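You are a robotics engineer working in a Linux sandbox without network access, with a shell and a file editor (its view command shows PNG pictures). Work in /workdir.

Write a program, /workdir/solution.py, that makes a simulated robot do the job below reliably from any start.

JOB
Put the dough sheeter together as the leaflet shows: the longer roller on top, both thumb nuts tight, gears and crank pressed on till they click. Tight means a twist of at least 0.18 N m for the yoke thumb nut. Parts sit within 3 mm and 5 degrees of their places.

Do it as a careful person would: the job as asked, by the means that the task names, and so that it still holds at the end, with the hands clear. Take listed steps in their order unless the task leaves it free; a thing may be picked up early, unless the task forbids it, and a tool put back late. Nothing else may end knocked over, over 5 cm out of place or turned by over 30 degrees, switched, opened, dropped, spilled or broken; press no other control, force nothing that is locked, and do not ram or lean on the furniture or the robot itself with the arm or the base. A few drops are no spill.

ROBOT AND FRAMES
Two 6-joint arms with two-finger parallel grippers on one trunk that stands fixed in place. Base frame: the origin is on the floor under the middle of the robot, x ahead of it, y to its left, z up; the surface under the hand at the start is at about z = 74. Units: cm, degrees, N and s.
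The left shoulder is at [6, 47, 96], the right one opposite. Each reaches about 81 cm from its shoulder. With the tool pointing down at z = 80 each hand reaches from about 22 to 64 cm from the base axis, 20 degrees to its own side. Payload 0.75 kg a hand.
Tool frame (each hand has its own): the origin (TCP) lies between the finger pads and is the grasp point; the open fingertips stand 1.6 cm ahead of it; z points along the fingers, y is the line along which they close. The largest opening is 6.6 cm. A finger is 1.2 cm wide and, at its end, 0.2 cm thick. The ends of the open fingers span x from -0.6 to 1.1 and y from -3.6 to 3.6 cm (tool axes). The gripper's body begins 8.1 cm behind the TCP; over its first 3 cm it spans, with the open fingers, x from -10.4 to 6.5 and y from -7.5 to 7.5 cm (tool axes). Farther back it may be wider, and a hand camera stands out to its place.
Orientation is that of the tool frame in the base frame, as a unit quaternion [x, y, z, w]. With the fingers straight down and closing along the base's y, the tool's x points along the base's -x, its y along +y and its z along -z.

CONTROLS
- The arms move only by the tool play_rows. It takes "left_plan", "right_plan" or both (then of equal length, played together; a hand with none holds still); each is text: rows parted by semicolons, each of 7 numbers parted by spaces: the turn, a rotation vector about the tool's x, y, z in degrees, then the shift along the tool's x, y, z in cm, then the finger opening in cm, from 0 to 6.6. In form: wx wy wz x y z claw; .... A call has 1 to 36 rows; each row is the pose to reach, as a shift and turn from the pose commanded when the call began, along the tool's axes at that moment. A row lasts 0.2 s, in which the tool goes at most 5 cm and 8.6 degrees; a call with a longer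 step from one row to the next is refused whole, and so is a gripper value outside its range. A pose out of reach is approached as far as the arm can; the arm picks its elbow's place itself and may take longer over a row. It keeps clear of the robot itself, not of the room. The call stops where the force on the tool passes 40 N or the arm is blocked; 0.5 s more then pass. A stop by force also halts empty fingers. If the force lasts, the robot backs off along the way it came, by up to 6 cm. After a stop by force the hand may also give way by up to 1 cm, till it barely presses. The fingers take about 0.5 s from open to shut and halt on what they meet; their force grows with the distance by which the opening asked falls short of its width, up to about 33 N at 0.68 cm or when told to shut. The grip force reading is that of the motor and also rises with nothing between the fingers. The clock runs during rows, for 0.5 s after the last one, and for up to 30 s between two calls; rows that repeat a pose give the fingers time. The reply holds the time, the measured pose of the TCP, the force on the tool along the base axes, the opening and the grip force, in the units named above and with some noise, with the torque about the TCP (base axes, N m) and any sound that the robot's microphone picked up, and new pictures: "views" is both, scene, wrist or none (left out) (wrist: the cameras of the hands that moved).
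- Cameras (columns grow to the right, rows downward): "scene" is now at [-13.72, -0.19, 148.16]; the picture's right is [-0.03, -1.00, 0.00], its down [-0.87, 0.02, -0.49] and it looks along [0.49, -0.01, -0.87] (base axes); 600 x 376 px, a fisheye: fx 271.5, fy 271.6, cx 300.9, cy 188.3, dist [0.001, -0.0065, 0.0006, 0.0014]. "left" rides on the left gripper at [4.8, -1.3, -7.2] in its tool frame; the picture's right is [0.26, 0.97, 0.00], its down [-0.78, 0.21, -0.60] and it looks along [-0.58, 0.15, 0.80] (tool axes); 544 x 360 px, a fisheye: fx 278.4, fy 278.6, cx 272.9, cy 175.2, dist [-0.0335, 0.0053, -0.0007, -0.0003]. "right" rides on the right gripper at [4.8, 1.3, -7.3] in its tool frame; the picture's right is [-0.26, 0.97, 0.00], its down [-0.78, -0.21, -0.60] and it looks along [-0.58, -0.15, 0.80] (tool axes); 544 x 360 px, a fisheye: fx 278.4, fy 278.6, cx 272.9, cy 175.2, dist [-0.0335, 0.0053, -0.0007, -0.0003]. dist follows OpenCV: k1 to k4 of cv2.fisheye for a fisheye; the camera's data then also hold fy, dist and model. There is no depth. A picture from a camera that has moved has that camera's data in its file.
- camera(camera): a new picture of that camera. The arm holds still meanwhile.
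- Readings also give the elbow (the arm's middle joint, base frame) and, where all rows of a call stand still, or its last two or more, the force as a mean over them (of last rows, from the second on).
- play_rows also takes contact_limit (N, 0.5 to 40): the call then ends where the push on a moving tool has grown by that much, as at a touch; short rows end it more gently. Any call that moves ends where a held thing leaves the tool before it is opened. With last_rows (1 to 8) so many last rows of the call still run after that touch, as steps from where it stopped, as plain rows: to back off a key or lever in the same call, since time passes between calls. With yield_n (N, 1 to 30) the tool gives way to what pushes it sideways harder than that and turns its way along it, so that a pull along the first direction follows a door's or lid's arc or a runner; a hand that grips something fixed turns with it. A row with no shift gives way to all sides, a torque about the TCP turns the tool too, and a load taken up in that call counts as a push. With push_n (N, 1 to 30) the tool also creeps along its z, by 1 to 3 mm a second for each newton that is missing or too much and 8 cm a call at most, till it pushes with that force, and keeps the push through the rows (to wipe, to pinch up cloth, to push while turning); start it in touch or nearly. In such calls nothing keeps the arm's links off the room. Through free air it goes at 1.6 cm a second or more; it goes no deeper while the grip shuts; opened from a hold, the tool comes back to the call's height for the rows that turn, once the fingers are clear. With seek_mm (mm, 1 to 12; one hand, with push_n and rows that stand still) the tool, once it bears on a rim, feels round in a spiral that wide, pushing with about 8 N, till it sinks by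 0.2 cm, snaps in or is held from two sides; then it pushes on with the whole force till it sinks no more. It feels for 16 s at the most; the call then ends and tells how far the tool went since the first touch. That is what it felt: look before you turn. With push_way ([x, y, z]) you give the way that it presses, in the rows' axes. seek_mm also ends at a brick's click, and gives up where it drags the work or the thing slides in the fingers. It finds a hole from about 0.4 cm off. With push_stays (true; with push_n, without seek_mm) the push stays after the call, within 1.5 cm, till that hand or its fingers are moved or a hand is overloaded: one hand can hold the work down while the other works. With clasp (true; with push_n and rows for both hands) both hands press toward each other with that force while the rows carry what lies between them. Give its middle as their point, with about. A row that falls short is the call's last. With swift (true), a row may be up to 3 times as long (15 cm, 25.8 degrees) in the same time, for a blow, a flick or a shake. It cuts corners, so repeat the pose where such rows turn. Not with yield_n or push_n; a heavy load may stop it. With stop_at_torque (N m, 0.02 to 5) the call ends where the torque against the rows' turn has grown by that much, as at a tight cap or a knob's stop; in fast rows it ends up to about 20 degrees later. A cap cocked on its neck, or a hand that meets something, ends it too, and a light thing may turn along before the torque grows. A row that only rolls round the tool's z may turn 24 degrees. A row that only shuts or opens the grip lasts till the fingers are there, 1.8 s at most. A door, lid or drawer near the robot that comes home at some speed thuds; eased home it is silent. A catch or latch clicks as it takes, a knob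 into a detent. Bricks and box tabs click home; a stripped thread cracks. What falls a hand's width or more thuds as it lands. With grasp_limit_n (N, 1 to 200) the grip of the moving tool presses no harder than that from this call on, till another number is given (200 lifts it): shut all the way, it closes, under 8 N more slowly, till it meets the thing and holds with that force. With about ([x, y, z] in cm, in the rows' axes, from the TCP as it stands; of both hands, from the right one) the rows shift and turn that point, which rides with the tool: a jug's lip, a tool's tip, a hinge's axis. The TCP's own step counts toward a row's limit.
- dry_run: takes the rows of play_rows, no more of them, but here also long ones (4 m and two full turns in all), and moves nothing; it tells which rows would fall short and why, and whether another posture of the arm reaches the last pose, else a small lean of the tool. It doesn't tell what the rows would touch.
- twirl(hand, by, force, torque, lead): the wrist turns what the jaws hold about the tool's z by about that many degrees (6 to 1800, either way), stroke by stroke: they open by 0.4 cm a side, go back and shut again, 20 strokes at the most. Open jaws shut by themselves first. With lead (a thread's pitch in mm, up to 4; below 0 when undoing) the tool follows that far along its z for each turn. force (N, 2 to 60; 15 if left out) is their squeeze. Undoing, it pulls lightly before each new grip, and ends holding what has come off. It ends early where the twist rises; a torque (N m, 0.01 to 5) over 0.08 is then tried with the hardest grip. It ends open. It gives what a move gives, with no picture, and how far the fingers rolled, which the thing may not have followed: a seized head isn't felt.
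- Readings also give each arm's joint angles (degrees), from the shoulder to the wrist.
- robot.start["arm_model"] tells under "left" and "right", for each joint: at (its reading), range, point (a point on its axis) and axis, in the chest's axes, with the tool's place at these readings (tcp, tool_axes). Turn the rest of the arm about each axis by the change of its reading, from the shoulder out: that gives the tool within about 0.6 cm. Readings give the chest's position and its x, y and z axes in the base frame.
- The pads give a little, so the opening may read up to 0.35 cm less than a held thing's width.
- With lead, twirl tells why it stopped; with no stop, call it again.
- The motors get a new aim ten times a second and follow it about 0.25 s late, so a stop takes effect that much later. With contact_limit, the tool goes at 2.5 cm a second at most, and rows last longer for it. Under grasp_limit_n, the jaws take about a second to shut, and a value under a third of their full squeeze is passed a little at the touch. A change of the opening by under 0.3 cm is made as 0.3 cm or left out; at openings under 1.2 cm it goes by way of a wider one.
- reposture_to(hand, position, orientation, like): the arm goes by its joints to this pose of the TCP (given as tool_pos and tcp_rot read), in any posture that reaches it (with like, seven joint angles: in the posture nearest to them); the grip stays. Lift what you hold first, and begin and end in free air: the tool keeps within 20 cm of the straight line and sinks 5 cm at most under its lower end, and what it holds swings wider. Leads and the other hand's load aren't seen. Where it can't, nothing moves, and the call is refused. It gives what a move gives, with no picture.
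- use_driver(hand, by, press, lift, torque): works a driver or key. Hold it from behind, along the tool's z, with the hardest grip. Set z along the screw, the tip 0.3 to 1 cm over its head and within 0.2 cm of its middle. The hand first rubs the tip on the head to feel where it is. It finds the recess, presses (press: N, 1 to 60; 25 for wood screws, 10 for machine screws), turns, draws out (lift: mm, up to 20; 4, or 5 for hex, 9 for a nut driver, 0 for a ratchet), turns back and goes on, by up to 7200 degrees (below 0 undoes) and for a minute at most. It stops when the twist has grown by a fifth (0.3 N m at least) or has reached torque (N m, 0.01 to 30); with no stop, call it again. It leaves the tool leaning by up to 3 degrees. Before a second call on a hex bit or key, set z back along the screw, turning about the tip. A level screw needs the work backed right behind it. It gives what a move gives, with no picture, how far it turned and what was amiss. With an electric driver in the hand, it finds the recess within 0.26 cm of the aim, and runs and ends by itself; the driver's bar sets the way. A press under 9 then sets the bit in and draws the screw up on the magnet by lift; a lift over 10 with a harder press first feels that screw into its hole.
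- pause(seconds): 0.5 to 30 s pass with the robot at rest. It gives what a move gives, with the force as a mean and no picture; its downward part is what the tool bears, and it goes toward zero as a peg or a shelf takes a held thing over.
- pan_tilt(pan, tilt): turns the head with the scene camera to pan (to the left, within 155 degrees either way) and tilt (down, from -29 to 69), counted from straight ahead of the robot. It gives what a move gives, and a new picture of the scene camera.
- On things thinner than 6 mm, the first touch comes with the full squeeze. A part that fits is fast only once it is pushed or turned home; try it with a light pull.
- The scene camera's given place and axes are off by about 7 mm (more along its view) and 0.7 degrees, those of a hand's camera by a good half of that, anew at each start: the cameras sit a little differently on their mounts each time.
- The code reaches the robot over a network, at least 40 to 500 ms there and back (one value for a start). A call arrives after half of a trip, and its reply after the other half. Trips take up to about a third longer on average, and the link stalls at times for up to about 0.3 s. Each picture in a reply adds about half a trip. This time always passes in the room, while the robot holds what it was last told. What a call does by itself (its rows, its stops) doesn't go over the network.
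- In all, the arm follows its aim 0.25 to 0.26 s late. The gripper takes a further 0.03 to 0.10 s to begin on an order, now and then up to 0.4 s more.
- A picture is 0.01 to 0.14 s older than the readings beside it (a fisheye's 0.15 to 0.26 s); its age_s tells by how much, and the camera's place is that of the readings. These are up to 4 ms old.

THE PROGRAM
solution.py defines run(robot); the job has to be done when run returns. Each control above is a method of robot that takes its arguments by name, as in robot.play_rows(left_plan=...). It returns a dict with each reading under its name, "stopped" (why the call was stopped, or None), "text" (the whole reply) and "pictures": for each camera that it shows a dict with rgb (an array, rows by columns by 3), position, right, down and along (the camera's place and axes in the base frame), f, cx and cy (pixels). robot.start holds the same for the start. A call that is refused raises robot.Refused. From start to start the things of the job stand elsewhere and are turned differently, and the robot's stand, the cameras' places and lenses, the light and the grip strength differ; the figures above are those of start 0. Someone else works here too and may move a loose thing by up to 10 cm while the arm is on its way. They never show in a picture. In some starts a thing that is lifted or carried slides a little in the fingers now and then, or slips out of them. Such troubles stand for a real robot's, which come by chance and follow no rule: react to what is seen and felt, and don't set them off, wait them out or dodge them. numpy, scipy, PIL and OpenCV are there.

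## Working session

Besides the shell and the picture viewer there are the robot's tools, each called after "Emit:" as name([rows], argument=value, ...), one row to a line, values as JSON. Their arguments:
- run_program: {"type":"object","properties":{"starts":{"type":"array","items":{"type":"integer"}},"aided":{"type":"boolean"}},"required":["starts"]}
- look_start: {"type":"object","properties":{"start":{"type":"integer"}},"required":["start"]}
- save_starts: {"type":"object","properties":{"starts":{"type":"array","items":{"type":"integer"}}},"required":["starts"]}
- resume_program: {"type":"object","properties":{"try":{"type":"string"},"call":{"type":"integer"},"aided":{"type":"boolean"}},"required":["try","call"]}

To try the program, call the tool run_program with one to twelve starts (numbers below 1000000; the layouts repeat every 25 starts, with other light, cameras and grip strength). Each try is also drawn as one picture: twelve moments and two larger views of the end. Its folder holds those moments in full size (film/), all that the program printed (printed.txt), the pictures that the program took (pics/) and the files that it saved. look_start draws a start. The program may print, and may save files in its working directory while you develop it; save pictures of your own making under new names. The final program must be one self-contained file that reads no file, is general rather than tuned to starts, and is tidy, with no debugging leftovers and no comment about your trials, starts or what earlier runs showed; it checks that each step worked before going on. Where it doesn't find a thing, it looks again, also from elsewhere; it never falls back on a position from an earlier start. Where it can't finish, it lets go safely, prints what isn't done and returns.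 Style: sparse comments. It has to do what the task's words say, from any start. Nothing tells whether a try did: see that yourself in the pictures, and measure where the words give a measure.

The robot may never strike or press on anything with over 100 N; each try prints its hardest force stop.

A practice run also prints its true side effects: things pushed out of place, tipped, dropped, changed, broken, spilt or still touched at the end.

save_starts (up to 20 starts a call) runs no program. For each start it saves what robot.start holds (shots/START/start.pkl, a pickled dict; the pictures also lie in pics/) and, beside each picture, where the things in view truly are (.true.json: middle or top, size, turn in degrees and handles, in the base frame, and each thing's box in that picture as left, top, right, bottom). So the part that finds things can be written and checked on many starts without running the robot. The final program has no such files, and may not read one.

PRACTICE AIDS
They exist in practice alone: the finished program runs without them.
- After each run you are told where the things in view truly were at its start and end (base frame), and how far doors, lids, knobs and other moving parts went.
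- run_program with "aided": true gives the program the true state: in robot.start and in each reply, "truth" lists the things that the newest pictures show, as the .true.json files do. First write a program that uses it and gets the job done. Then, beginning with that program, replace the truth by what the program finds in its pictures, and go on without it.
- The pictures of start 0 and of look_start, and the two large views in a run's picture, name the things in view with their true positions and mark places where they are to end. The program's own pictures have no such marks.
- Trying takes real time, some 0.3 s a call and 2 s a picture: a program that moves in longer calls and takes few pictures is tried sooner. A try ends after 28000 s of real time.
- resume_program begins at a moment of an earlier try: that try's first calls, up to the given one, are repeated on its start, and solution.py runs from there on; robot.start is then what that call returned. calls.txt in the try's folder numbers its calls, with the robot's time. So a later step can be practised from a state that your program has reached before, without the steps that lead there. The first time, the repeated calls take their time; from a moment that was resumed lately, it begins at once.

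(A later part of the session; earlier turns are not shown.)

```bash
cd /workdir/dev; cat ../src/65_spot.py ../src/71_survey.py
```

```text
# ---------------------------------------------------------------- finding parts in a picture

# Mean and spread of redness, blueness and lightness, as logarithms and against the table's colour.
COLOURS = {'table': ((0, 0, -0.1), (0.022, 0.032, 0.3)), 'brass': ((0.15, -0.7, -0.5), (0.07, 0.25, 0.35)),
           'white': ((-0.07, 0.19, -0.1), (0.035, 0.055, 0.33)), 'black': ((-0.08, 0.24, -1.4), (0.05, 0.1, 0.35)),
           'green': ((-0.55, 0, -0.55), (0.15, 0.08, 0.3)), 'red': ((0.9, 0.2, -1.2), (0.25, 0.12, 0.4)),
           'wood': ((0.15, -0.05, -0.6), (0.04, 0.06, 0.35))}
TABLE_TINT = 0.28, -0.84
SHINING = {'white': 0.45, 'steel': 0.3}
YAWS = turns_about(Z, 10)


def colour_shares(rgb, table):
    """How likely each pixel is of each colour; most of the pixels marked by table must show the table.

    A channel that is burnt out may be any amount brighter. Where only blue is left, white is what outshines the table
    round it; glare marks table so bright that it may hide something white.
    """
    smooth = cv2.GaussianBlur(rgb.astype(np.float32), (0, 0), 0.7)
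    (red, green, blue), burnt = np.moveaxis(np.log(smooth + 8), 2, 0), np.moveaxis(smooth > 249, 2, 0)
    level = float(np.median(blue[table]))
    redness, blueness = red - 0.97 * green, blue - 1.1 * green
    for tint, usual, lost in zip((redness, blueness), TABLE_TINT, burnt):
        tint -= np.median(np.r_[tint[table & ~lost & (blue > level - 0.6) & (np.abs(tint - usual) < 0.2)], np.full(100, usual)])
    lightness = (blue - level - blueness) / 1.1
    odds = {}
    for name, (mean, spread) in COLOURS.items():
        unseen = burnt[1] * np.maximum(0, blueness - mean[1]) / 1.1
        misses = redness - mean[0] - 0.97 * unseen, blueness - mean[1] - 1.1 * unseen, lightness - mean[2] + unseen
        misses = [np.where(lost, np.maximum(miss, 0), miss) / s for miss, lost, s in zip(misses, burnt[[0, 2, 1]], spread)]
        odds[name] = (1 + sum(miss * miss for miss in misses) / 6) ** -4.5 / float(np.prod(spread))
    chequers = np.uint8(np.indices(table.shape).sum(0) % 2 * 255)
    around = cv2.medianBlur(np.where(table & (blue > level - 0.3), rgb[..., 2], chequers), 101)
    pale, bright = burnt[1] * np.clip((blueness - 0.08) / 0.07, 0, 1), np.clip((smooth[..., 2] - around - 6) / 10, 0, 1)
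    total = sum(odds.values())
    shares = {name: (1 - pale) * odd / total for name, odd in odds.items()}
    shares['white'] += pale * bright
    shares['table'] += pale * (1 - bright)
    return shares | {'steel': shares['white'] + shares['black'], 'pale': pale, 'glare': burnt[2] * pale * (1 - bright),
                     'burnt': burnt[1], 'bare': shares['table'] * np.clip(2.8 * lightness + 1.8, 0.15, 1)}


def fatten(mask, pixels):
    return cv2.dilate(mask.astype(np.uint8), np.ones((2 * pixels + 1,) * 2, np.uint8)) > 0


def paint(size, outlines):
    mask = np.zeros(size[::-1], np.uint8)
    for pixels in outlines:
        cv2.fillConvexPoly(mask, cv2.convexHull((8 * pixels).astype(np.int32)), 1, cv2.LINE_8, 3)
    return mask


class Glance:
    """What a picture shows of the table top; free marks the pixels of it that no known part accounts for."""

    def __init__(self, view, top, scenery):
        self.view, self.top, self.free, self.scenery = view, top, top.copy(), list(scenery)
        self.shares, self.undecided = colour_shares(view.rgb, top), []

    def silhouette(self, solids, T):
        if angle_between(carry(T, solids[0].mean(0)) - self.view.eye, self.view.pose[:3, 2]) > 80:
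            solids = []
        return paint(self.view.size, (self.view.pixels(carry(T, corners)) for corners in solids)) > 0

    def account_for(self, part):
        self.free &= ~fatten(self.silhouette(part.kind.shape.solids, part.pose), 3)
        self.scenery.append((part.kind.shape, part.pose))

    def shown(self, points):
        pixels = self.view.pixels(points)
        return self.view.inside(pixels) & self.view.lookup(self.top, pixels)

    def scale(self, point):
        return self.view.focal[0] / norm(point - self.view.eye)

    def clarity(self, part):
        """Pixels per cm, less for a part that is cut off."""
        return self.scale(part.centre) * self.shown(carry(part.pose, part.kind.outline)).mean() ** 2

    def dazzle(self, part):
        """How much of a part that may shine white is burnt out."""
        mask = self.silhouette(part.kind.painted, part.pose)
        return self.shares['pale'][mask].sum() / (mask.sum() + 1) * (part.kind.colour in SHINING)

    def evidence(self, kind):
        """Its colour speaks for a part and the table's against it, but less so where it may mirror the table or a lamp."""
        bare = self.shares['bare'] - self.shares['glare'] * (kind.colour in SHINING)
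        bare *= ~self.shares['burnt'] | (kind.colour != 'brass')
        return (self.shares[kind.colour] - bare * SHINING.get(kind.colour, 1)) * self.free

    def agreement(self, part):
        """How far the part's colour fills what is free of its silhouette (-1 to 1), and the sum of that."""
        mask = self.silhouette(part.kind.painted, part.pose)
        total = self.evidence(part.kind)[mask].sum()
        return total / ((mask & self.free).sum() + 0.1 * mask.sum() + 1), total

    def surround(self, part):
        """How much of what lies round the part is table."""
        mask = self.silhouette(part.kind.shape.solids, part.pose)
        ring = fatten(mask, 3 + int(0.6 * self.scale(part.centre))) & ~fatten(mask, 2) & self.free
        return (self.shares['table'] + self.shares['wood'] * (part.kind.colour == 'steel'))[ring].sum() / (ring.sum() + 1)

    def blobs(self, colour):
        """The middles of the patches of a colour, the largest first."""
        mask = cv2.morphologyEx(((self.shares[colour] > 0.6) & self.free).astype(np.uint8), cv2.MORPH_OPEN, np.ones((3, 3)))
        _, labels, stats, middles = cv2.connectedComponentsWithStats(mask)
        for i in 1 + np.argsort(-stats[1:, cv2.CC_STAT_AREA]):
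            scale = self.scale(self.view.on_level(middles[i], TABLE))
            if scale > 5.5 and self.free[labels == i].sum() > (1.2 * scale) ** 2:
                yield middles[i]

    def match(self, kind, poses, reach):
        """Slides each pose over the table to where its silhouette covers most of its colour."""
        view, evidence = self.view, self.evidence(kind)
        middles = carry(poses, np.vstack(kind.painted).mean(0))
        reach = int(reach * self.scale(middles[0])) + 1
        outlines = [view.pixels(carry(poses, corners)) for corners in kind.painted]
        scores, moved = [], []
        for k, (T, middle) in enumerate(zip(poses, middles)):
            every = np.vstack([pixels[k] for pixels in outlines])
            corner, size = np.floor(every.min(0)), np.ptp(every, axis=0).astype(int) + 2
            window = cv2.warpAffine(evidence, np.c_[np.eye(2), reach - corner], size + 2 * reach, flags=cv2.INTER_NEAREST)
            template = paint(size, (pixels[k] - corner for pixels in outlines)).astype(np.float32)
            _, score, _, at = cv2.minMaxLoc(cv2.matchTemplate(window, template, cv2.TM_CCORR))
            scores.append(score)
            moved.append(shift(view.on_level(view.pixels(middle) + at - reach, middle[2]) - middle) @ T)
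        return np.array(scores), np.array(moved)

    def guesses(self, kind, pixel, level):
        """Unlike poses of a kind that would explain the patch at a pixel."""
        found = []
        for rest in kind.rests:
            poses = YAWS @ rest
            middles = carry(poses, np.vstack(kind.painted).mean(0))
            poses = shift(self.view.on_level(pixel, level + middles[0, 2]) - middles) @ poses
            scores, poses = self.match(kind, self.match(kind, poses, 0.6 * kind.shape.radius)[1], 0.4)
            peaks = (scores >= np.roll(scores, 1)) & (scores >= np.roll(scores, -1))
            found += zip(scores[peaks], poses[peaks])
        found.sort(key=lambda guess: -guess[0])
        unlike = []
        for score, T in found:
            if score > 0.7 * found[0][0] and len(unlike) < 8 and not any(kind.alike(T, other) for other in unlike):
                unlike.append(T)
        return unlike

    def refine(self, kind, T):
        about, starts, spread = shift(carry(T, kind.shape.centre)), [T], [0.3, 0.3, 0.01, 0.15, 0.15, 6]
        if kind.colour == 'steel':
            axes = about @ spin(Z, np.degrees(np.arctan2(T[1, 2], T[0, 2])))
            steps = lattice(np.arange(-3, 3.1, 0.25), np.arange(-2, 2.1, 0.2), [0], [0], [0], np.arange(-6, 6.1, 2))
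            starts = rank_moves(self.view, kind.shape, T, axes @ twist(steps) @ inverse(axes), self.scenery, keep=2)
        elif 'gear' in kind.name and abs(T[2, 2]) < 0.9:
            starts, spread = T @ spin(Z, np.array([0, 12, -12])), [0.3, 0.3, 0.05, 2, 2, 6]
        return max((fit_edges([self.view], kind.shape, T, spread, about, self.scenery, (5, 3, 2)) for T in starts),
                   key=lambda fit: fit.quality)

    def best(self, candidates, favourite=None):
        """The part that colour and edges bear out best, of some pairs of kind and pose; None if none will do."""
        judged = []
        for kind, T in candidates:
            fit = self.refine(kind, T)
            part = Part(kind, fit.pose)
            judged.append((part, fit.quality, *self.agreement(part)))
        most = max((max(total, 3 * self.scale(part.centre) ** 2) for part, *_, total in judged), default=1)

        def merit(entry):
            part, quality, _, total = entry
            same = favourite is not None and favourite.matches(part)
            return quality + total / most + 0.06 * part.kind.upright(part.pose) + 0.08 * same

        judged.sort(key=merit, reverse=True)
        self.judged = [(e[0], round(merit(e), 2), round(e[1], 2), round(float(e[2]), 2), round(float(self.surround(e[0])), 2)) for e in judged[:4]]  # dbg
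        for part, quality, agreement, _ in judged[:1]:
            part.clarity = self.clarity(part) * quality
            known, dazzle = favourite is not None and favourite.matches(part), self.dazzle(part)
            enough = np.interp(quality, [0.55, 0.62, 0.7], [0.3 if known or part.kind.shape.radius > 6 else 0.45, 0.1, 0.1 - 0.25 * known])
            if (quality > 0.5 - 0.08 * known - 0.12 * dazzle and agreement > enough - 0.5 * dazzle
                    and (known or (part.clarity > 2.2 and self.surround(part) > 0.55))):
                return part

    def find(self, pixel, kinds, favourite=None):
        if kinds[0].colour == 'steel':
            return self.roller(pixel, kinds, favourite)
        known = [(favourite.kind, favourite.pose)] if favourite else []
        return self.best([(kind, T) for kind in kinds for T in self.guesses(kind, pixel, TABLE)] + known, favourite)

    def roller(self, pixel, kinds, favourite):
        """A roller at a patch of steel. Wood beside it puts it on its rest, and its shaft tells which it is."""
        found = self.best([(favourite.kind, favourite.pose)] if favourite
                          else [(kinds[0], T) for T in self.guesses(kinds[0], pixel, TABLE + 0.4)[:2]], favourite)
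        if found is None:
            return None
        view, T = self.view, found.pose
        along, across = T[:3, 2], np.cross(Z, T[:3, 2])
        middle = T[:3, 3]
        beside = [view.pixels(middle + np.arange(-4, 4.1)[:, None] * along + side * across - 1.2 * Z) for side in (-2.8, 2.8)]
        raised = max(view.lookup(self.shares['wood'], pixels).mean() for pixels in beside) > 0.5
        T = (shift(view.on_level(view.pixels(middle), TABLE + 1.8 + 0.78 * raised))
             @ spin(Z, np.degrees(np.arctan2(along[1], along[0]))) @ spin(Y, 90))
        found.pose = self.refine(found.kind, T).pose
        ends = [self.shaft_end(found, side) for side in SIDES]
        self.ends = np.round(ends, 1)  # dbg
        told = [(kind, found.pose @ spin(Y, 180 * (ends[1] > ends[0]))) for kind in kinds
                if abs(max(ends) - np.vstack(kind.shape.solids)[:, 2].max()) < 0.55 and min(ends) < JOURNAL + 0.9]
        if not told and not favourite:
            self.account_for(found)
            self.undecided.append(found)
            return None
        part = self.best(told or [(found.kind, found.pose)], favourite)
        if part:
            part.certain = favourite is not None and favourite.matches(part) and (favourite.certain or bool(told))
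        return part

    def shaft_end(self, roller, side):
        """How far from a roller's middle its shaft ends on one side; 0 unless it stands out against the table."""
        view, T, steps = self.view, roller.pose, np.arange(JOURNAL, 13.5, 0.1)
        axis = T[:3, 3] + side * steps[:, None] * T[:3, 2]
        across = unit(np.cross(axis[0] - view.eye, T[:3, 2]))
        middle, beside = (view.pixels(axis[:, None] + offsets[:, None] * across)
                          for offsets in (np.arange(-0.36, 0.37, 0.06), np.array([-1.1, 1.1])))
        end = np.r_[0, np.cumsum(view.lookup(self.shares['steel'], middle).max(1)[:-1] - 0.5)].argmax()
        stretch = slice(min(end + 9, 36))
        open_table = self.top & ~self.silhouette(roller.kind.shape.solids[:1], T)
        plain = (view.inside(middle[stretch]).all() and view.lookup(open_table, middle[stretch]).all()
                 and view.lookup(self.shares['steel'], beside[stretch]).mean() < 0.2)
        aslant = abs(1 / np.tan(np.radians(angle_between(axis[end] - view.eye, T[:3, 2]))))
        return (steps[end] - 0.45 * aslant) * (plain and aslant < 2 and norm(middle[-1, 6] - middle[0, 6]) > 16)


# ---------------------------------------------------------------- looking over the table

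CELL = 1.5
CELLS = lattice(np.arange(19.5, 105, CELL), np.arange(-90, 90.1, CELL), [TABLE]).reshape(-1, 121, 3)
HIDDEN_ROWS = 5


def best_place(view, image, places, on, off):
    """The one of many poses whose points on lie on high values of the image and whose points off on low ones."""
    scores = np.concatenate([view.lookup(image, view.pixels(carry(T, on))).mean(1)
                             - view.lookup(image, view.pixels(carry(T, off))).mean(1)
                             for T in np.array_split(places, len(places) // 2000 + 1)])
    return places[scores.argmax()] if scores.max() > 0.3 else None


def table_places(xs, ys):
    return products(shift(lattice(xs, ys, [TABLE])), spin(Z, np.arange(-30, 31, 4)))


def find_frame(view, shares, shape):
    on = np.vstack([lattice([-5.5, -4.7], np.linspace(-8, 8, 7), [1.2]), lattice([-5, -2, 1], [-9.3, 9.3], [1.2]),
                    lattice([-STUD, STUD], [-CHEEK, CHEEK], [3, 6, 9, 12, 14])])
    off = np.vstack([lattice([-7.5], np.linspace(-9, 9, 7), [0]), lattice([-5, -2, 1], [-11.5, 11.5], [0]),
                     lattice([5, 8], [-4, 0, 4], [9.7])])
    T = best_place(view, shares['green'], table_places(np.arange(26, 70), np.arange(-30, 31)), on, off)
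    return None if T is None else fit_edges([view], shape, T, [1, 1, 0, 0, 0, 5], reaches=(3, 2)).pose


def find_leaflet(view, shares):
    def border(grow):
        ys, zs = np.linspace(-21 - grow, 21 + grow, 12), np.linspace(-grow, 29.7 + grow, 9)
        return carry(BOARD, np.vstack([lattice([0], ys, zs[[0, -1]]), lattice([0], ys[[0, -1]], zs)]))

    T = best_place(view, cv2.GaussianBlur(shares['white'], (0, 0), 1.2), table_places(np.arange(45, 105), np.arange(-45, 46)),
                   np.vstack([border(-0.9), border(-3)]), border(1.8))
    return None if T is None else fit_edges([view], leaflet_shape(), T, [1, 1, 0, 0, 0, 5], T, reaches=(3, 2)).pose


class Survey(Workplace):
    """Keeps the list of parts true. For each cell of the table, doubt tells how much a look at it is worth."""

    def __init__(self, robot):
        super().__init__(robot)
        self.top = self.doubt = None
        self.times_shown, self.times_plain = np.zeros((2, len(CELLS)))
        self.patience, self.done, self.raked = 6, [], []

    def head_view(self, pan=0, tilt=50):
        return View(self.robot.pan_tilt(pan=pan, tilt=tilt)['pictures']['scene'])

    def get_bearings(self, view):
        """Finds frame, leaflet and table top with the head's camera. Tells whether it has."""
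        middle = (CELLS[..., 0] > 26) & (CELLS[..., 0] < 62) & (np.abs(CELLS[..., 1]) < 45)
        shares = colour_shares(view.rgb, paint(view.size, [view.pixels(CELLS[middle])]) > 0)
        frame, self.leaflet = find_frame(view, shares, self.frame_shape), find_leaflet(view, shares)
        if frame is None or self.leaflet is None:
            return False
        self.calibration = Calibration(self.arms, frame)
        plain = cv2.erode((view.lookup(shares['table'], view.pixels(CELLS)) > 0.5).astype(np.uint8), np.ones((3, 3)))
        labels = cv2.connectedComponents(plain)[1]
        cells = np.argwhere((np.bincount(labels[middle], minlength=labels.max() + 1) > 25)[labels] & (labels > 0))[:, ::-1]
        under_plate = cells[cells[:, 1] < HIDDEN_ROWS] * [1, 0]
        self.top = fatten(paint(plain.shape[::-1], [np.vstack([cells, under_plate])]), 1)
        self.doubt = self.top.astype(float)
        ys = CELLS[0, self.top.sum(0) > 20, 1]
        self.flanks = np.array([ys.min(initial=-58) - 3, ys.max(initial=58) + 3])
        return True

    def set_up(self):
        """Finds the frame, calibrates both arms on it, and finds the parts."""
        for arm in self.arms:
            self.park(arm)
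        if not any(self.get_bearings(self.head_view(*way)) for way in ((0, 50), (20, 45), (-20, 45), (0, 60))):
            raise Setback('the frame and the leaflet were not found')
        taken = []
        for arm in self.arms:
            taken += [(arm, *shot) for shot in self.calibrate(arm)]
            self.park(arm)
        views = [arm.reposed(read, view) for arm, read, view in taken]
        self.leaflet = fit_edges(views, leaflet_shape(), self.leaflet, [1.5, 1.5, 0, 0, 0, 3], self.leaflet,
                                 self.scenery(), (12, 8, 5, 3)).pose
        keep(self, 'cal')  # dbg
        for (arm, *_), view in zip(taken, views):
            self.observe(view, arm)
        self.look_for(self.kinds.values(), 20)

    def cell_values(self, grid, points):
        i = np.round((points[:, :2] - CELLS[0, 0, :2]) / CELL).astype(int)
        within = np.clip(i, 0, np.array(grid.shape) - 1)
        return grid[tuple(within.T)] * (i == within).all(1)

    def loose(self, kind=None):
        return [part for part in self.standing() if not part.seat and kind in (None, part.kind)]

    def missing(self, kind):
        return max(1, sum(seat.kind is kind for seat in self.seats)) - sum(part.kind is kind and part.certain for part in self.parts)

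    def complete(self):
        return not any(self.missing(kind) > 0 for kind in self.kinds.values())

    def suspicion(self):
        """The doubt, but for the cells that known things stand on."""
        return self.doubt * (self.obstacles(table=False).nearest(CELLS + 0.3 * Z) > 0.6)

    def blinds(self, arm):
        """What hides the table from an arm's camera, or from the head's."""
        fixed = [b.at(part.pose) for part in self.parts if part.seat for b in part.kind.bulk]
        return Obstacles(self.furniture()[1:] + fixed + [b for other in self.arms if other is not arm for b in arm_bulk(other)])

    def glance(self, view, arm=None):
        """Reads a picture of the table, and clears the cells that it shows bare."""
        pixels = lattice(np.arange(1.5, view.size[0], 4), np.arange(1.5, view.size[1], 4))
        points = view.on_level(pixels, TABLE)
        free = view.inside(pixels) & self.cell_values(self.top, points)
        view.screens += [(part.kind.shape, holder.tool @ part.grasp) for holder, part in self.held.items()]
        free[free] = ~self.blinds(arm).hides(view.eye, points[free], 0.2 if arm else 1.2) & ~view.hidden(points[free], grow=0.1)
        if free.sum() < 100:
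            return None
        free = np.kron(free.reshape(-1, view.size[1] // 4).T, np.ones((4, 4), bool))
        glance = Glance(view, ~fatten(~free, 1), self.scenery(self.loose()))
        plain = cv2.blur(glance.shares['table'], (3, 3)) > 0.6
        shown = glance.shown(CELLS) & (norm(CELLS - view.eye, axis=2) < (60 if arm else 200))
        marks = fatten(~plain & glance.top, 3)
        odd = shown & np.any([view.lookup(marks, view.pixels(CELLS + height * Z)) for height in (0, 3.5)], 0)
        self.doubt[shown & ~odd] = 0
        self.doubt[odd & (norm(CELLS - view.eye, axis=2) < 35)] *= 0.5
        self.trim_top(shown, view.lookup(plain, view.pixels(CELLS)))
        return glance

    def trim_top(self, shown, plain):
        """Strikes the nearest rows of cells, which the head's camera cannot see, if they prove to lie off the table."""
        self.times_shown += shown.sum(1)
        self.times_plain += (shown & plain).sum(1)
        off = np.flatnonzero((self.times_shown - 5 * self.times_plain)[:HIDDEN_ROWS] > 40)
        self.top[off], self.doubt[off] = 0, 0

    def inland(self, cells):
        """What lies so many cells within the rim of the table as it has been seen."""
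        return ~fatten(~self.top | (self.times_plain < 10)[:, None], cells)

    def forget(self, part):
        """Strikes a part that is not where it was, and casts doubt on the table round there."""
        self.parts.remove(part)
        self.doubt = np.maximum(self.doubt, self.top * (0.15 + np.exp(-norm((CELLS - part.centre)[..., :2], axis=2) ** 2 / 250)))

    def enter(self, found):
        """Adds a part, in the place of a less clearly seen one that was taken for it or is one too many."""
        rivals = [part for part in self.loose() if part.kind.colour == found.kind.colour and norm(part.centre - found.centre) < 2.5]
        if not rivals and self.missing(found.kind) < 1:
            rivals = sorted(self.loose(found.kind), key=lambda part: part.clarity)[:1]
            if not rivals:
                return
        if all(rival.clarity < found.clarity for rival in rivals):
            self.parts = [part for part in self.parts if part not in rivals] + [found]

    def lookalikes(self, kind):
        return [other for other in self.kinds.values() if other is kind or other.colour == kind.colour != 'wood']

    def review(self, glance, part, decisive):
        """Finds a known part anew. A decisive picture overrules what was known. Returns the part as now known."""
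        found = glance.find(glance.view.pixels(carry(part.pose, np.vstack(part.kind.painted).mean(0))), self.lookalikes(part.kind), part)
        spy(glance, part.kind.colour, glance.view.pixels(part.centre), found)  # dbg
        if found and (decisive or found.clarity > part.clarity or not part.certain):
            self.parts.remove(part)
            self.enter(found)
            return found
        if decisive:
            return self.forget(part)
        return part

    def observe(self, view, arm, target=None):
        """Checks the loose parts against a hand's picture, and looks for parts in what they leave unexplained.

        Returns the target as the picture has it, if it is there.
        """
        log_view(self, view, arm, target, 'table')  # dbg
        glance = self.glance(view, arm)
        if glance is None:
            return None
        sure = []
        for part in sorted(self.loose(), key=lambda part: norm(part.centre - view.eye) + 9 * (part.kind.name == 'roller rest')):
            clarity, agreement = glance.clarity(part), glance.agreement(part)[0]
            decisive = part is target or (clarity > 9 and agreement < 0.1 and angle_between(view.eye - part.centre, Z) < 55)
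            if part not in self.parts:
                continue
            if clarity > 4 and agreement < -0.15:
                part = self.forget(part)
            elif decisive or 0.5 * clarity > part.clarity or (clarity > 4 and not part.certain):
                part = self.review(glance, part, decisive)
            if part:
                glance.account_for(part)
                sure += [part] * bool(clarity > 2)
        for name in ('lower roller', 'roller rest', 'crank', 'bottom bearing', 'middle bearing', 'top bearing', 'yoke', 'red gear'):
            kinds = self.lookalikes(self.kinds[name])
            for pixel in itertools.islice(glance.blobs(kinds[0].colour), 5):
                if any(self.missing(kind) > 0 or set(self.loose(kind)) - set(sure) for kind in kinds):
                    found = glance.find(pixel, kinds)
                    spy(glance, kinds[0].colour, pixel, found)  # dbg
                    if found:
                        self.enter(found)
                        glance.account_for(found)
                        sure.append(found)
        for roller in glance.undecided + [part for part in self.loose() if part.kind.colour == 'steel']:
            line = Obstacles([rod(CELL, -13 * Z, 13 * Z).at(roller.pose)])
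            self.doubt[line.nearest(CELLS + 2.5 * Z) < 0] = 0 if roller.certain and roller in self.parts else 3
        view.cache.clear()
        return next((part for part in sure if target and part in self.parts and target.matches(part)), None)

    def best_viewpoint(self):
        """The arm and posture whose camera would see most of the doubtful cells."""
        weights = self.suspicion().ravel() + 1e-4 * self.top.ravel()
        cells = CELLS.reshape(-1, 3)[self.rng.choice(len(weights), 3000, p=weights / weights.sum())] + Z
        targets = cells + self.rng.normal(0, 1, (3000, 3)) * np.linspace(0, 15, 3000)[:, None] * (X + Y)
        blinds, fingers, choices = Obstacles(self.bulk(table=False)), fingers_shape(OPEN), []
        for arm in [arm for arm in self.arms if arm not in self.held]:
            for q in self.viewpoints(arm, targets, (17, 32), lowest=42)[:120]:
                tool = arm.chain.tool(q)
                view = arm.lens.copy(tool @ arm.mount, None)
                view.screens = [(fingers, tool)]
                away = norm(cells[:200] - view.eye, axis=1)
                near = view.inside(view.pixels(cells[:200]), 25) & (away < 42)
                seen = ~(blinds.hides(view.eye, cells[:200][near], 0.5) | view.hidden(cells[:200][near], grow=0.3))
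                steep = (view.eye[2] - TABLE) / away[near]
                choices.append(((seen * steep * np.minimum(1, 26 / away[near])).sum() / (12 + travel(arm.q, q)), arm, q))
        return max(choices, key=lambda choice: choice[0], default=(0, None, None))[1:]

    def look_for(self, kinds, looks):
        """Looks round until all parts of these kinds are found. Tells whether they are."""
        for k in range(looks):
            if not any(self.missing(kind) > 0 for kind in kinds):
                return True
            if k % 5 == 0:
                self.glance(self.head_view())
            arm, q = self.best_viewpoint()
            if arm:
                self.go(arm, q, OPEN, margin=2.5)
                self.observe(arm.look(), arm)
            self.doubt *= np.where(self.doubt > 0.5, 0.85 if arm else 0.1, 1)
        return not any(self.missing(kind) > 0 for kind in kinds)
```

```bash
cd /workdir/dev; cat ../src/30_sight.py; grep -n "def bearing_shape" -B2 -A32 ../src/20_shapes.py; sed -n 1,110p ../src/20_shapes.py; cat e172.py rp.py
```

```text
# ---------------------------------------------------------------- pictures and edges

class View:
    """A fisheye picture, its camera's pose and the shapes that stand in front of it."""

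    def __init__(self, picture, pose=None, screens=()):
        self.rgb = picture['rgb']
        self.size = np.array(self.rgb.shape[1::-1])
        self.focal, self.middle = np.array([picture['f'], picture['fy']]), np.array([picture['cx'], picture['cy']])
        self.dist = picture['dist']
        given = rigid(np.column_stack([picture[k] for k in ('right', 'down', 'along')]), picture['position'])
        self.pose = twist(untwist(given)) if pose is None else pose
        self.screens = list(screens)
        self.cache = {}

    def copy(self, pose, rgb):
        other = copy.copy(self)
        other.pose, other.rgb, other.screens, other.cache = pose, rgb, [], {}
        return other

    @property
    def eye(self):
        return self.pose[:3, 3]

    def stretch(self, angle):
        return 1 + angle ** 2 * np.polyval(self.dist[::-1], angle ** 2)

    def pixels(self, points):
        p = (points - self.eye) @ self.pose[:3, :3]
        off = np.hypot(p[..., 0], p[..., 1]) + 1e-9
        angle = np.arctan2(off, p[..., 2])
        return self.middle + self.focal * p[..., :2] * (angle * self.stretch(np.minimum(angle, 1.3)) / off)[..., None]

    def rays(self, pixels):
        p = (np.asarray(pixels, float) - self.middle) / self.focal
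        angle = off = norm(p, axis=-1, keepdims=True) + 1e-9
        for _ in range(5):
            angle = off / self.stretch(angle)
        return np.concatenate([p * np.sin(angle) / off, np.cos(angle)], -1) @ self.pose[:3, :3].T

    def on_level(self, pixels, z):
        rays = self.rays(pixels)
        return self.eye + rays * (z - self.eye[2]) / np.minimum(rays[..., 2:], -1e-3)

    def inside(self, pixels, border=3):
        return (((pixels > border) & (pixels < self.size - 1 - border)).all(-1)
                & (norm(pixels - self.middle, axis=-1) < self.focal[0] - border))

    def lookup(self, image, pixels):
        u, v = np.moveaxis(np.clip(np.round(pixels), 0, self.size - 1).astype(int), -1, 0)
        return image[v, u]

    def hidden(self, points, others=(), grow=0.06):
        hidden = np.zeros(len(points), bool)
        for shape, T in self.screens + list(others):
            back = inverse(T)
            hidden[~hidden] = shape.hides(carry(back, self.eye), carry(back, points[~hidden]), grow)
        return hidden

    def gradients(self):
        if 'gradients' not in self.cache:
            tone = 255 * (self.rgb.astype(np.float32) / 255) ** 0.75
            tone = cv2.GaussianBlur(tone, (0, 0), 0.8)
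            self.cache['gradients'] = [cv2.Sobel(tone, -1, *order, scale=1 / 8) for order in ((1, 0), (0, 1))]
        return self.cache['gradients']

    def burnt(self, pixels):
        """Whether all round each pixel is plain white, so that no edge could show."""
        if 'burnt' not in self.cache:
            self.cache['burnt'] = cv2.erode(self.rgb.min(2), np.ones((3, 3))) > 244
        return self.lookup(self.cache['burnt'], pixels)

    def edge_maps(self, spread):
        """How much of an edge there is near each pixel, for twelve directions of its normal."""
        if spread not in self.cache:
            gx, gy = self.gradients()
            xx, yy, xy = (gx * gx).sum(2), (gy * gy).sum(2), (gx * gy).sum(2)
            maps = []
            for t in np.arange(12) * np.pi / 12:
                c, s = float(np.cos(t)), float(np.sin(t))
                aligned = (c * c * xx + s * s * yy + 2 * c * s * xy) / (xx + yy + 1e-6)
                edge = cv2.dilate((xx + yy) / (xx + yy + 15) * cv2.pow(aligned, 8), np.ones((spread, spread)))
                maps.append((255 * cv2.GaussianBlur(edge, (0, 0), 0.4 * spread)).astype(np.uint8))
            self.cache[spread] = np.array(maps)
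        return self.cache[spread]

    def edges(self, shape, T, others=()):
        """The shape's edge samples in view: points, pixels, normals, pixels per cm of shift, weights."""
        i = shape.visible(carry(inverse(T), self.eye))
        points = carry(T, shape.points[i])
        shown = self.inside(self.pixels(points))
        shown[shown] = ~self.hidden(points[shown], others)
        i, points = i[shown], points[shown]
        pixels = self.pixels(points)
        rate = np.stack([self.pixels(points + 1e-3 * axis) - pixels for axis in np.eye(3)], 2) * 1e3
        along = np.einsum('nij,nj->ni', rate, shape.along[i] @ T[:3, :3].T)
        normals = unit(along[:, ::-1] * [1, -1])
        weights = np.minimum(1, norm(along, axis=1) * shape.length[i] / 3)
        return points, pixels, normals, np.einsum('ni,nij->nj', normals, rate), weights

    def edges_across(self, pixels, normals, reach):
        """Offsets and strengths of the four best edges along each normal."""
        steps = np.arange(-reach - 1, reach + 1.1, 0.5)
        tangents = normals[:, ::-1] * [1, -1]
        across = along = 0
        for aside in (-1.2, 0, 1.2):
            at = ((pixels + aside * tangents)[:, None] + steps[:, None] * normals[:, None]).astype(np.float32)
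            gx, gy = (cv2.remap(g, at, None, cv2.INTER_CUBIC) / 3 for g in self.gradients())
            across = across + gx * normals[:, 0, None, None] + gy * normals[:, 1, None, None]
            along = along + gx * tangents[:, 0, None, None] + gy * tangents[:, 1, None, None]
        across, along = (across ** 2).sum(2), (along ** 2).sum(2)
        size = np.sqrt(across)
        a, b, c = size[:, :-2], size[:, 1:-1], size[:, 2:]
        strength = across / (across + 8) * (across / (across + along + 1e-6)) ** 3
        strength = np.where((b > a) & (b >= c), strength[:, 1:-1], 0)
        offsets = steps[1:-1] + 0.25 * np.clip((a - c) / (a - 2 * b + c - 1e-9), -1, 1)
        best = np.argsort(-strength * np.exp(-0.5 * (offsets / reach) ** 2), axis=1)[:, :4]
        return np.take_along_axis(offsets, best, 1), np.take_along_axis(strength, best, 1)


@dataclass
class Fit:
    pose: np.ndarray
    information: np.ndarray
    quality: float
    support: float


def fit_edges(views, shape, T, spread, about=None, others=(), reaches=(5, 3, 2)):
    """Moves the shape onto the pictures' edges; spread is its leeway along and round the axes of about."""
    about = T @ shift(shape.centre) if about is None else about
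    local, spread = inverse(about) @ T, np.maximum(spread, 1e-3)
    moved = np.zeros(6)
    for reach in reaches:
        found = []
        for view in views:
            points, pixels, normals, rate, weights = view.edges(shape, about @ twist(moved) @ local, others)
            if len(points):
                rate = rate @ about[:3, :3]
                levers = carry(inverse(about), points) - moved[:3]
                found.append((np.c_[rate, np.radians(np.cross(levers, rate))], weights * (1 - 0.75 * view.burnt(pixels)),
                              *view.edges_across(pixels, normals, reach + 1)))
        if not found:
            return Fit(T, np.zeros((6, 6)), 0, 0)
        A, weights, offsets, strengths = map(np.concatenate, zip(*found))

        def pull(step, width):
            share = strengths * np.exp(-0.5 * ((offsets - (A @ step)[:, None]) / width) ** 2)
            total = share.sum(1)
            return (share * offsets).sum(1) / (total + 1e-9), weights * total / (total + 0.25)

        step = np.zeros(6)
        for width in np.geomspace(0.6 * reach, max(0.7, 0.25 * reach), 8):
            wanted, trust = pull(step, width)
            weighted = A.T * (0.3 * trust / width ** 2)
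            information = weighted @ A
            step = np.linalg.solve(information + np.diag(spread ** -2), weighted @ wanted - moved / spread ** 2)
        moved = untwist(shift(moved[:3]) @ twist(step) @ twist(np.r_[0, 0, 0, moved[3:]]))
    support = pull(step, 1.0)[1].sum()
    return Fit(twist(untwist(about @ twist(moved) @ local)), information, support / (weights.sum() + 1), support)


def rank_moves(view, shape, T, moves, others=(), spread=5, keep=3):
    """The few of many small moves that lay the shape best on the picture's edges, all unlike."""
    points, _, normals, _, weights = view.edges(shape, T, others)
    some = np.flatnonzero(weights > 0.3)
    some = some[::max(1, len(some) // 200)]
    if not len(some):
        return [T]
    way = np.round(np.arctan2(normals[some, 1], normals[some, 0]) / np.pi * 12).astype(int) % 12
    scores = []
    for batch in np.array_split(moves, len(moves) // 500 + 1):
        u, v = np.clip(view.pixels(carry(batch, points[some])).round(), 0, view.size - 1).astype(int).T
        scores.append(view.edge_maps(spread)[way[:, None], v, u].mean(0))
    scores = np.concatenate(scores)
    marks = view.pixels(carry(moves, points[some[::max(1, len(some) // 10)]]))
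    best = []
    for _ in range(keep):
        i = scores.argmax()
        best.append(moves[i] @ T)
        scores[norm(marks - marks[i], axis=2).mean(1) < 1.5 * spread] = -1
    return best
124-
125-
126:def bearing_shape(height, top, bottom):
127-    solids = []
128-    for s in SIDES:
129-        solids += [block((-1.15, 1.15), (s * 0.65, s * 1.2), (0, height))]
130-        solids += [block((t * 0.87, t * 1.15), (s * 1.2, s * 1.8), (0, height)) for t in SIDES]
131-    t = np.linspace(0, np.pi, 8)
132-    y, d = 0.65 * np.cos(t), 0.65 * np.sin(t)
133-    solids += [prism([(y[k], z) for k in (i, i + 1) for z in (bottom * d[k], height - top * d[k])],
134-                     (-1.15, 1.15), axis=0) for i in range(7)]
135-    return Shape(solids)
136-
137-
138-def yoke_shape():
139-    outline = [(s * x, t * y) for s in SIDES for t in SIDES for x, y in ((0.9, 3.6), (0.5, 4))]
140-    return Shape([prism(outline, (0, 1))], [hole(0.36, z, (0, s * STUD), f) for s in SIDES for z, f in ((1, 1), (0, -1))])
141-
142-
143-def nut_shape():
144-    return Shape([drum(1.26, (0, 1.2))], [hole(0.3, 1.2), hole(0.3, 0, facing=-1)])
145-
146-
147-def gear_shape():
148-    tooth = prism([(x, s * y) for s in SIDES for x, y in ((1.2, 0.26), (1.75, 0.26), (2.17, 0.1))], (0, 0.95))
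149-    return Shape([drum(1.03, (0.95, 2.2)), drum(1.45, (0, 0.95), n=20)] + [carry(spin(Z, 36 * k), tooth) for k in range(10)],
150-                 [hole(0.4, 2.2), hole(0.4, 0, facing=-1)])
151-
152-
153-BARREL, JOURNAL = 6.2, 8.75
154-
155-
156-def roller_shape(end):
157-    return Shape([drum(1.8, (-BARREL, BARREL)), drum(0.6, (BARREL, JOURNAL), n=16), drum(0.6, (-JOURNAL, -BARREL), n=16),
158-                  drum(0.39, (JOURNAL, end), n=16)], step=0.25)


# ---------------------------------------------------------------- shapes

AXIS_ORDER = {0: [2, 0, 1], 1: [0, 2, 1], 2: [0, 1, 2]}


def block(xs, ys, zs):
    return lattice(xs, ys, zs).astype(float)


def prism(outline, ends, axis=2):
    return np.array([[u, v, w] for w in ends for u, v in outline], float)[:, AXIS_ORDER[axis]]


def circle(radius, at=(0, 0), n=24):
    t = np.arange(n) * 2 * np.pi / n
    radius = radius * (2 / (1 + np.cos(np.pi / n)) if n > 8 else 1)
    return np.c_[at[0] + radius * np.cos(t), at[1] + radius * np.sin(t)]


def drum(radii, ends, at=(0, 0), axis=2, n=24):
    return np.vstack([prism(circle(r, at, n), [w], axis)
                      for r, w in zip(np.broadcast_to(radii, len(ends)), ends)])


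def hole(radius, level, at=(0, 0), facing=1):
    return drum(radius, [level], at, n=16), facing * Z


class Shape:
    """A union of convex solids, with sample points along its edges and drawn marks."""

    def __init__(self, solids, marks=(), step=0.2, edgeless=()):
        self.solids, self.step = solids, step
        planes, samples = [], []

        def sample(a, b, left, right, mark):
            n = max(1, round(norm(b - a) / step))
            samples.extend(np.r_[a + (b - a) * t, unit(b - a), left, right, mark, norm(b - a) / n]
                           for t in (np.arange(n) + 0.5) / n)

        for k, corners in enumerate(solids):
            hull = ConvexHull(corners)
            faces = hull.equations
            planes.append(faces[np.unique(faces.round(3) + 0.0, axis=0, return_index=True)[1]])
            for i, neighbours in enumerate(() if k in edgeless else hull.neighbors):
                for j in neighbours:
                    if j > i and faces[i, :3] @ faces[j, :3] < 0.9995:
                        a, b = corners[np.intersect1d(hull.simplices[i], hull.simplices[j])]
                        sample(a, b, faces[i, :3], faces[j, :3], False)
        for outline, normal in marks:
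            for a, b in zip(outline, np.roll(outline, -1, 0)):
                sample(a, b, normal, normal, True)
        self.planes = np.vstack(planes).astype(np.float32)
        self.first = np.cumsum([0] + [len(p) for p in planes[:-1]])
        corners = np.vstack(solids)
        self.centre = (corners.min(0) + corners.max(0)) / 2
        self.radius = norm(corners - self.centre, axis=1).max()

        samples = np.array(samples)
        points, along, left, right, (mark, length) = *np.split(samples[:, :12], 4, 1), samples[:, 12:].T
        out = unit(left + right)
        buried = sum(self.holds(points + 0.02 * (np.cos(t) * out + np.sin(t) * np.cross(along, out))).astype(int)
                     for t in (np.arange(12) + 0.3) * np.pi / 6)
        rounded = ((left * right).sum(1) > 0.85) & (mark == 0)
        keep = (mark > 0) | np.where(rounded, buried <= 6, (buried != 6) & (buried < 11))
        self.points, self.along, self.left, self.right, self.rounded, self.length = (
            a[keep] for a in (points, along, left, right, rounded, length))

    def depths(self, points):
        return np.asarray(points, np.float32) @ self.planes[:, :3].T + self.planes[:, 3]

    def holds(self, points):
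        return (np.maximum.reduceat(self.depths(points), self.first, axis=1) < 0).any(1)

    def hides(self, eye, points, grow=-0.01):
        """Whether the shape, grown a little, lies between the eye and each point."""
        sight, to = points - eye, self.centre - eye
        t = np.clip(sight @ to / (sight * sight).sum(1), 0, 1)
        near = np.flatnonzero(norm(t[:, None] * sight - to, axis=1) < self.radius + 2 * abs(grow))
        hidden = np.zeros(len(points), bool)
        a = self.depths(eye[None]) - np.float32(grow)
        for some in np.array_split(near, len(near) // 1500 + 1) if len(near) else ():
            b = self.depths(points[some]) - np.float32(grow)
            t = a / np.where(np.abs(a - b) < 1e-7, 1e-7, a - b)
            enter = np.maximum.reduceat(np.where(a > 0, np.where(b > 0, 2, t), 0), self.first, axis=1)
            leave = np.minimum.reduceat(np.where((b > 0) & (a <= 0), t, 1), self.first, axis=1)
            hidden[some] = (enter < leave).any(1)
        return hidden

    def visible(self, eye):
        sight = eye - self.points
        left, right = (sight * self.left).sum(1) > 0, (sight * self.right).sum(1) > 0
        i = np.flatnonzero(np.where(self.rounded, left != right, left | right))
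        return i[~self.hides(eye, self.points[i])]


# The frame's axes: x to its rear, y to its left, origin on the table under its middle.
CHEEK, STUD, POST_TOP, STUD_TOP = 7.4, 2.7, 14.8, 17.0
SLOT_FLOOR, LOWER_AXIS, UPPER_AXIS = 6.2, 7.6, 11.3
SIDES = (1, -1)


def frame_shape():
    solids = [block((-5.96, 5.96), (-9.96, 9.96), (0, 1.15)), block((-3.96, -3.22), (-6.63, 6.63), (1.15, 4.3)),
              prism([(3.2, 8.9), (10, 10.6), (10, 10.52), (3.2, 8.82)], (-6.6, 6.6), axis=1)]
    for s in SIDES:
        ys = (s * 6.63, s * 8.18)
        solids += [block((-3.98, 3.98), ys, (1.15, 6.18))]
from rp import *
w=resume('061_start172/ck_x.pkl',None)
lib.say=lambda *a:None;lib.log_view=lambda *a:None;lib.spy=lambda *a:None
print(w.top[:6,55:62].astype(int),w.times_shown[:6],w.times_plain[:6])
ims=[]
P=np.array([21.07,-10.65,75.5])
for d in views('061_start172'):
    v=d['view']
    if d['k']<20 or not v.inside(v.pixels(P),10): continue
    arm=load(w,d);g=w.glance(v,arm)
    K=w.kinds['red gear']
    fav=[p for p in w.parts if p.kind is K]
    f=g.find(v.pixels(P),[K],fav[0] if fav and d['target'] else None)
    print(d['k'],round(norm(P-v.eye)),f and f.centre,[(np.round(p.centre,1),np.round(p.pose[2,2],2),*map(float,x)) for p,*x in g.judged[:3]],len(list(g.blobs('red'))))
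    if not g.judged: continue
    vv=copy.copy(v);vv.rgb=(v.rgb*(0.5+0.5*g.free[...,None])).astype(np.uint8)
    ims.append(draw(vv,[(K.shape,g.judged[0][0].pose)],at=P,half=70,size=350))
cv2.imwrite('../tmp/a.png',tile(ims,4))
from exp import *
import glob
def views(run):
    for f in sorted(glob.glob(f'/workdir/runs/{run}/view_*.pkl')):
        d=pickle.load(open(f,'rb'));d['view'].screens=[(fingers_shape(d['width']),d['screen'])];d['k']=int(f[-7:-4]);yield d
def load(w,d,parts=True):
    for a,q in zip(w.arms,d['q']): a.read=q
    if parts:
        w.parts=[Part(w.kinds[n],T,seat=s and [x for x in w.seats if x.name==s][0],clarity=c) for n,T,c,s in d['parts']]
    return [a for a in w.arms if a.hand==d['arm']][0]
def show(g,tag):
    return [(p.kind.name[:6],*map(float,x)) for p,*x in getattr(g,'judged',[])[:3]]
```

```bash
cd /workdir/dev; ls ../runs | cut -c1-3 | uniq -c | tail -30; ls ../runs/*/view_001.pkl | wc -l; df -h /workdir | tail -1; cat exp.py; cat devtools.py | head -80
```

```text
      4 029
      4 030
      1 031
      6 032
      1 033
      6 034
     12 035
      1 036
     12 037
      1 038
     12 039
      2 040
      6 046
     12 047
     12 048
      1 049
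      1 050
     12 051
      1 052
     12 053
     12 054
      1 055
      1 056
      1 057
     12 058
     12 059
      1 060
      1 061
      1 062
     12 063
157
/dev/vda        252G   24G   58G  30% /
from devtools import *
n_dbg=[0];n_view=[0]
def dbg(name,view,items,at,half=80):
    n_dbg[0]+=1;cv2.imwrite(f'dbg_{n_dbg[0]:03d}_{name}.png',draw(view,items,at=at,half=half,size=380))
def pack(parts): return [(p.kind.name,p.pose,p.clarity,p.seat and p.seat.name) for p in parts]
def log_view(w,view,arm,target,tag):
    n_view[0]+=1;v=copy.copy(view);v.cache={};v.screens=[];held=w.held.get(arm)
    if tag!='table' or target: lib.say(f'  [view {n_view[0]} {tag}]')
    pickle.dump(dict(view=v,tag=tag,arm=arm.hand,width=arm.width,screen=view.screens[0][1],q=[a.read for a in w.arms],parts=pack(w.parts),target=target and w.parts.index(target),held=held and (w.parts.index(held),held.grasp),n=w.robot.n),open(f'view_{n_view[0]:03d}.pkl','wb'))
def keep(w,name): save(w,name)
def fmt(a): return [np.round(x,2) if isinstance(x,(float,np.floating)) else x for x in a]
def say(*a):
    with open('log.txt','a') as f: print(*fmt(a),file=f)
def note(*a): say(*a);print(*fmt(a),flush=True)
def hook(): lib.dbg=dbg;lib.log_view=log_view;lib.keep=keep;lib.say=say;lib.note=note
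def start(robot):
    hook();return Assembly(Proxy(robot))
def job(w):
    import traceback,resource
    try: w.assemble();note('DONE')
    except Exception as e: note('FAILED',repr(e),'call',w.robot.n);say(traceback.format_exc());print(traceback.format_exc().splitlines()[-3][-90:]) if not isinstance(e,Setback) else 0
    try: w.persist(w.clear_hands,tries=4)
    except Exception as e: note('NOT CLEAR',repr(e));say(traceback.format_exc())
    note('t',w.robot.t,'cpu',round(time.process_time()),'views',n_view[0],'MB',resource.getrusage(0).ru_maxrss//1000)
def resume(path,robot):
    if robot is not None: hook()
    w=restore('/workdir/runs/'+path,robot);K=make_kinds();S=make_seats(K)
    for p in w.parts:
        p.kind=K[p.kind.name];p.seat=p.seat and [s for s in S if s.name==p.seat.name][0]
    w.done=[s for s in S if s.name in [x.name for x in getattr(w,'done',[])]]
    w.kinds,w.seats=K,S;w.raked=[]
    if not hasattr(w,'times_shown'): w.times_shown,w.times_plain=np.zeros((2,len(CELLS)))+20*(robot is not None)
    ys=CELLS[0,w.top.sum(0)>20,1];w.flanks=np.array([ys.min(initial=-58)-3,ys.max(initial=58)+3])
    return w
def extra(arm): return arm.reply['text'].split('head pan')[1].split('\n')[1:]
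def compare(w,P,verbose=False):
    out=[];bad=0
    off=np.median([min((p.centre-t.centre for p in w.parts if p.kind.name==t.kind.name),key=norm,default=np.zeros(3)) for t in P],0)
    for t in P:
        c=[p for p in w.parts if p.kind.name==t.kind.name and norm(p.centre-t.centre)<2.5]
        if not c: out.append(f'{t.kind.name}:MISSING');bad+=1;continue
        p=c[0];d=untwist(inverse(t.pose)@p.pose@p.kind.turns);a=norm(d[:,3:],axis=1).min();e=norm(p.centre-t.centre-off)
        if a>8 or e>.6: bad+=1
        if a>8 or e>.6 or verbose: out.append(f'{t.kind.name}:{e:.1f}/{a:.0f}/c{p.clarity:.0f}')
    out+=[f'EXTRA {p.kind.name} {p.centre[:2].round()}' for p in w.parts if not any(p.kind.name==t.kind.name and norm(p.centre-t.centre)<2.5 for t in P)]
    return f'bad {bad} off {off} '+' '.join(out)
def adopt(robot,upto):
    """A fresh program on a half-built sheeter: the first seats count as filled."""
    p=Proxy(robot);r=dict(p.pause(seconds=0.5));r['pictures']={h:p.camera(camera=h)['pictures'][h] for h in ('left','right')}
    r.setdefault('chest position',[0,0,96]);p.start=r;hook();w=Assembly(p)
    def seed(place,name):
        if name=='cal':
            for s in w.seats[:upto]:
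                T=w.frame@s.pose;w.parts.append(Part(s.kind,T,seat=s,home=T,clicked=s.snaps));w.done.append(s)
        save(place,name)
    lib.keep=seed
    return w
"""Development helpers: logging proxy, checkpoints, drawing."""
import pickle,os,sys,time,json
from lib import *
import lib
np.set_printoptions(suppress=True,precision=2,linewidth=200)
def which(): return int(os.getcwd().split('start')[-1].split('_')[0])
class Proxy:
    """Counts calls and logs replies."""
    t=0
    def __init__(s,robot,n=0):
        s.robot=robot;s.start=robot.start;s.Refused=robot.Refused;s.n=n;s.verbose=False;s.truth={}
    def __getattr__(s,name):
        if name.startswith('__'): raise AttributeError(name)
        f=getattr(s.robot,name)
        def g(**k):
            s.n+=1;r=f(**k);s.t=r.get('t',s.t)
            with open('replies.txt','a') as o: o.write(f'--- {s.n} {name} { {a:(b if len(str(b))<150 else str(b)[:60]+" ... "+str(b)[-80:]) for a,b in k.items()} }\n{r.get("text")}\n')
            return r
        return g
    def __getstate__(s): return dict(n=s.n,verbose=s.verbose)
    def __setstate__(s,d): s.__dict__.update(d)
def save(w,name):
    pickle.dump(w,open(f'ck_{name}.pkl','wb'))
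    lib.say(f'== checkpoint {name} after call {w.robot.n}')
def restore(path,robot):
    w=pickle.load(open(path,'rb'));p=w.robot
    if robot is not None: p.robot=robot;p.start=robot.start;p.Refused=robot.Refused
    return w
def draw(view,items,sc=3,at=None,half=70,rot=True,gamma=0.7,size=None):
    im=(255*(view.rgb[...,::-1]/255.)**gamma).astype(np.uint8)
    if at is not None:
        c=view.pixels(np.asarray(at,float));sc=(size or 420)/(2*half);o=c-half;W=H=size or 420
    else: o=np.zeros(2);W,H=int(view.size[0]*sc),int(view.size[1]*sc)
    im=cv2.warpAffine(im,np.array([[sc,0,-o[0]*sc],[0,sc,-o[1]*sc]]),(W,H),flags=cv2.INTER_CUBIC)
    for it in items:
        sh,T=it[:2];col=it[2] if len(it)>2 else (255,0,255)
        for u in (view.edges(sh,T,it[3] if len(it)>3 else ())[1]-o)*sc: cv2.circle(im,(int(u[0]*8),int(u[1]*8)),7,col,-1,cv2.LINE_AA,3)
    return im[::-1,::-1].copy() if rot else im
def tile(ims,cols):
    H=max(i.shape[0] for i in ims);W=max(i.shape[1] for i in ims)
    ims=[cv2.copyMakeBorder(i,0,H-i.shape[0],0,W-i.shape[1],0) for i in ims]
    while len(ims)%cols: ims.append(np.zeros_like(ims[0]))
    return np.vstack([np.hstack(ims[i:i+cols]) for i in range(0,len(ims),cols)])
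def truth(s):
    return pickle.load(open('/workdir/tmp/layouts.pkl','rb'))[s%25][1]
def pick_truth(s,name): return [shift([*x['centre'][:2],74])@spin(Z,x['yaw']) for x in truth(s) if name in x['name']]
NAMES={'brass bottom bearing':'bottom bearing','white middle bearing':'middle bearing','black top bearing':'top bearing','lower sheeter roller':'lower roller','upper sheeter roller':'upper roller','green sheeter yoke':'yoke','yoke thumb nut':'thumb nut','white sheeter gear':'white gear','red sheeter gear':'red gear','sheeter crank':'crank','roller rest':'roller rest'}
def true_parts(things,K):
    out=[];rest=[t for t in things if t['name']=='roller rest']
    for t in things:
        if t['name'] not in NAMES: continue
        k=K[NAMES[t['name']]];c=np.array(t['centre']);B=shift([*c[:2],74])@spin(Z,t['yaw'])
        if 'roller' in k.name and 'rest' not in k.name:
            T=shift(c)@spin(Z,wrapped(t['yaw'],180))@spin(X,90)@shift(-k.shape.centre)
        elif k.name=='roller rest': T=B@spin(Z,90)
        elif k.name=='white gear': T=B@spin(Z,18)
        else: T=B@k.rests[0]
        out.append(Part(k,T))
    if not rest:
        r=[p for p in out if p.kind.name.endswith('roller')]
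        if len(r)==2: out.append(Part(K['roller rest'],shift([*(r[0].pose[:2,3]+r[1].pose[:2,3])/2,74])@rigid(r[0].pose[:3,:3])@spin(X,-90)))
    return out
```

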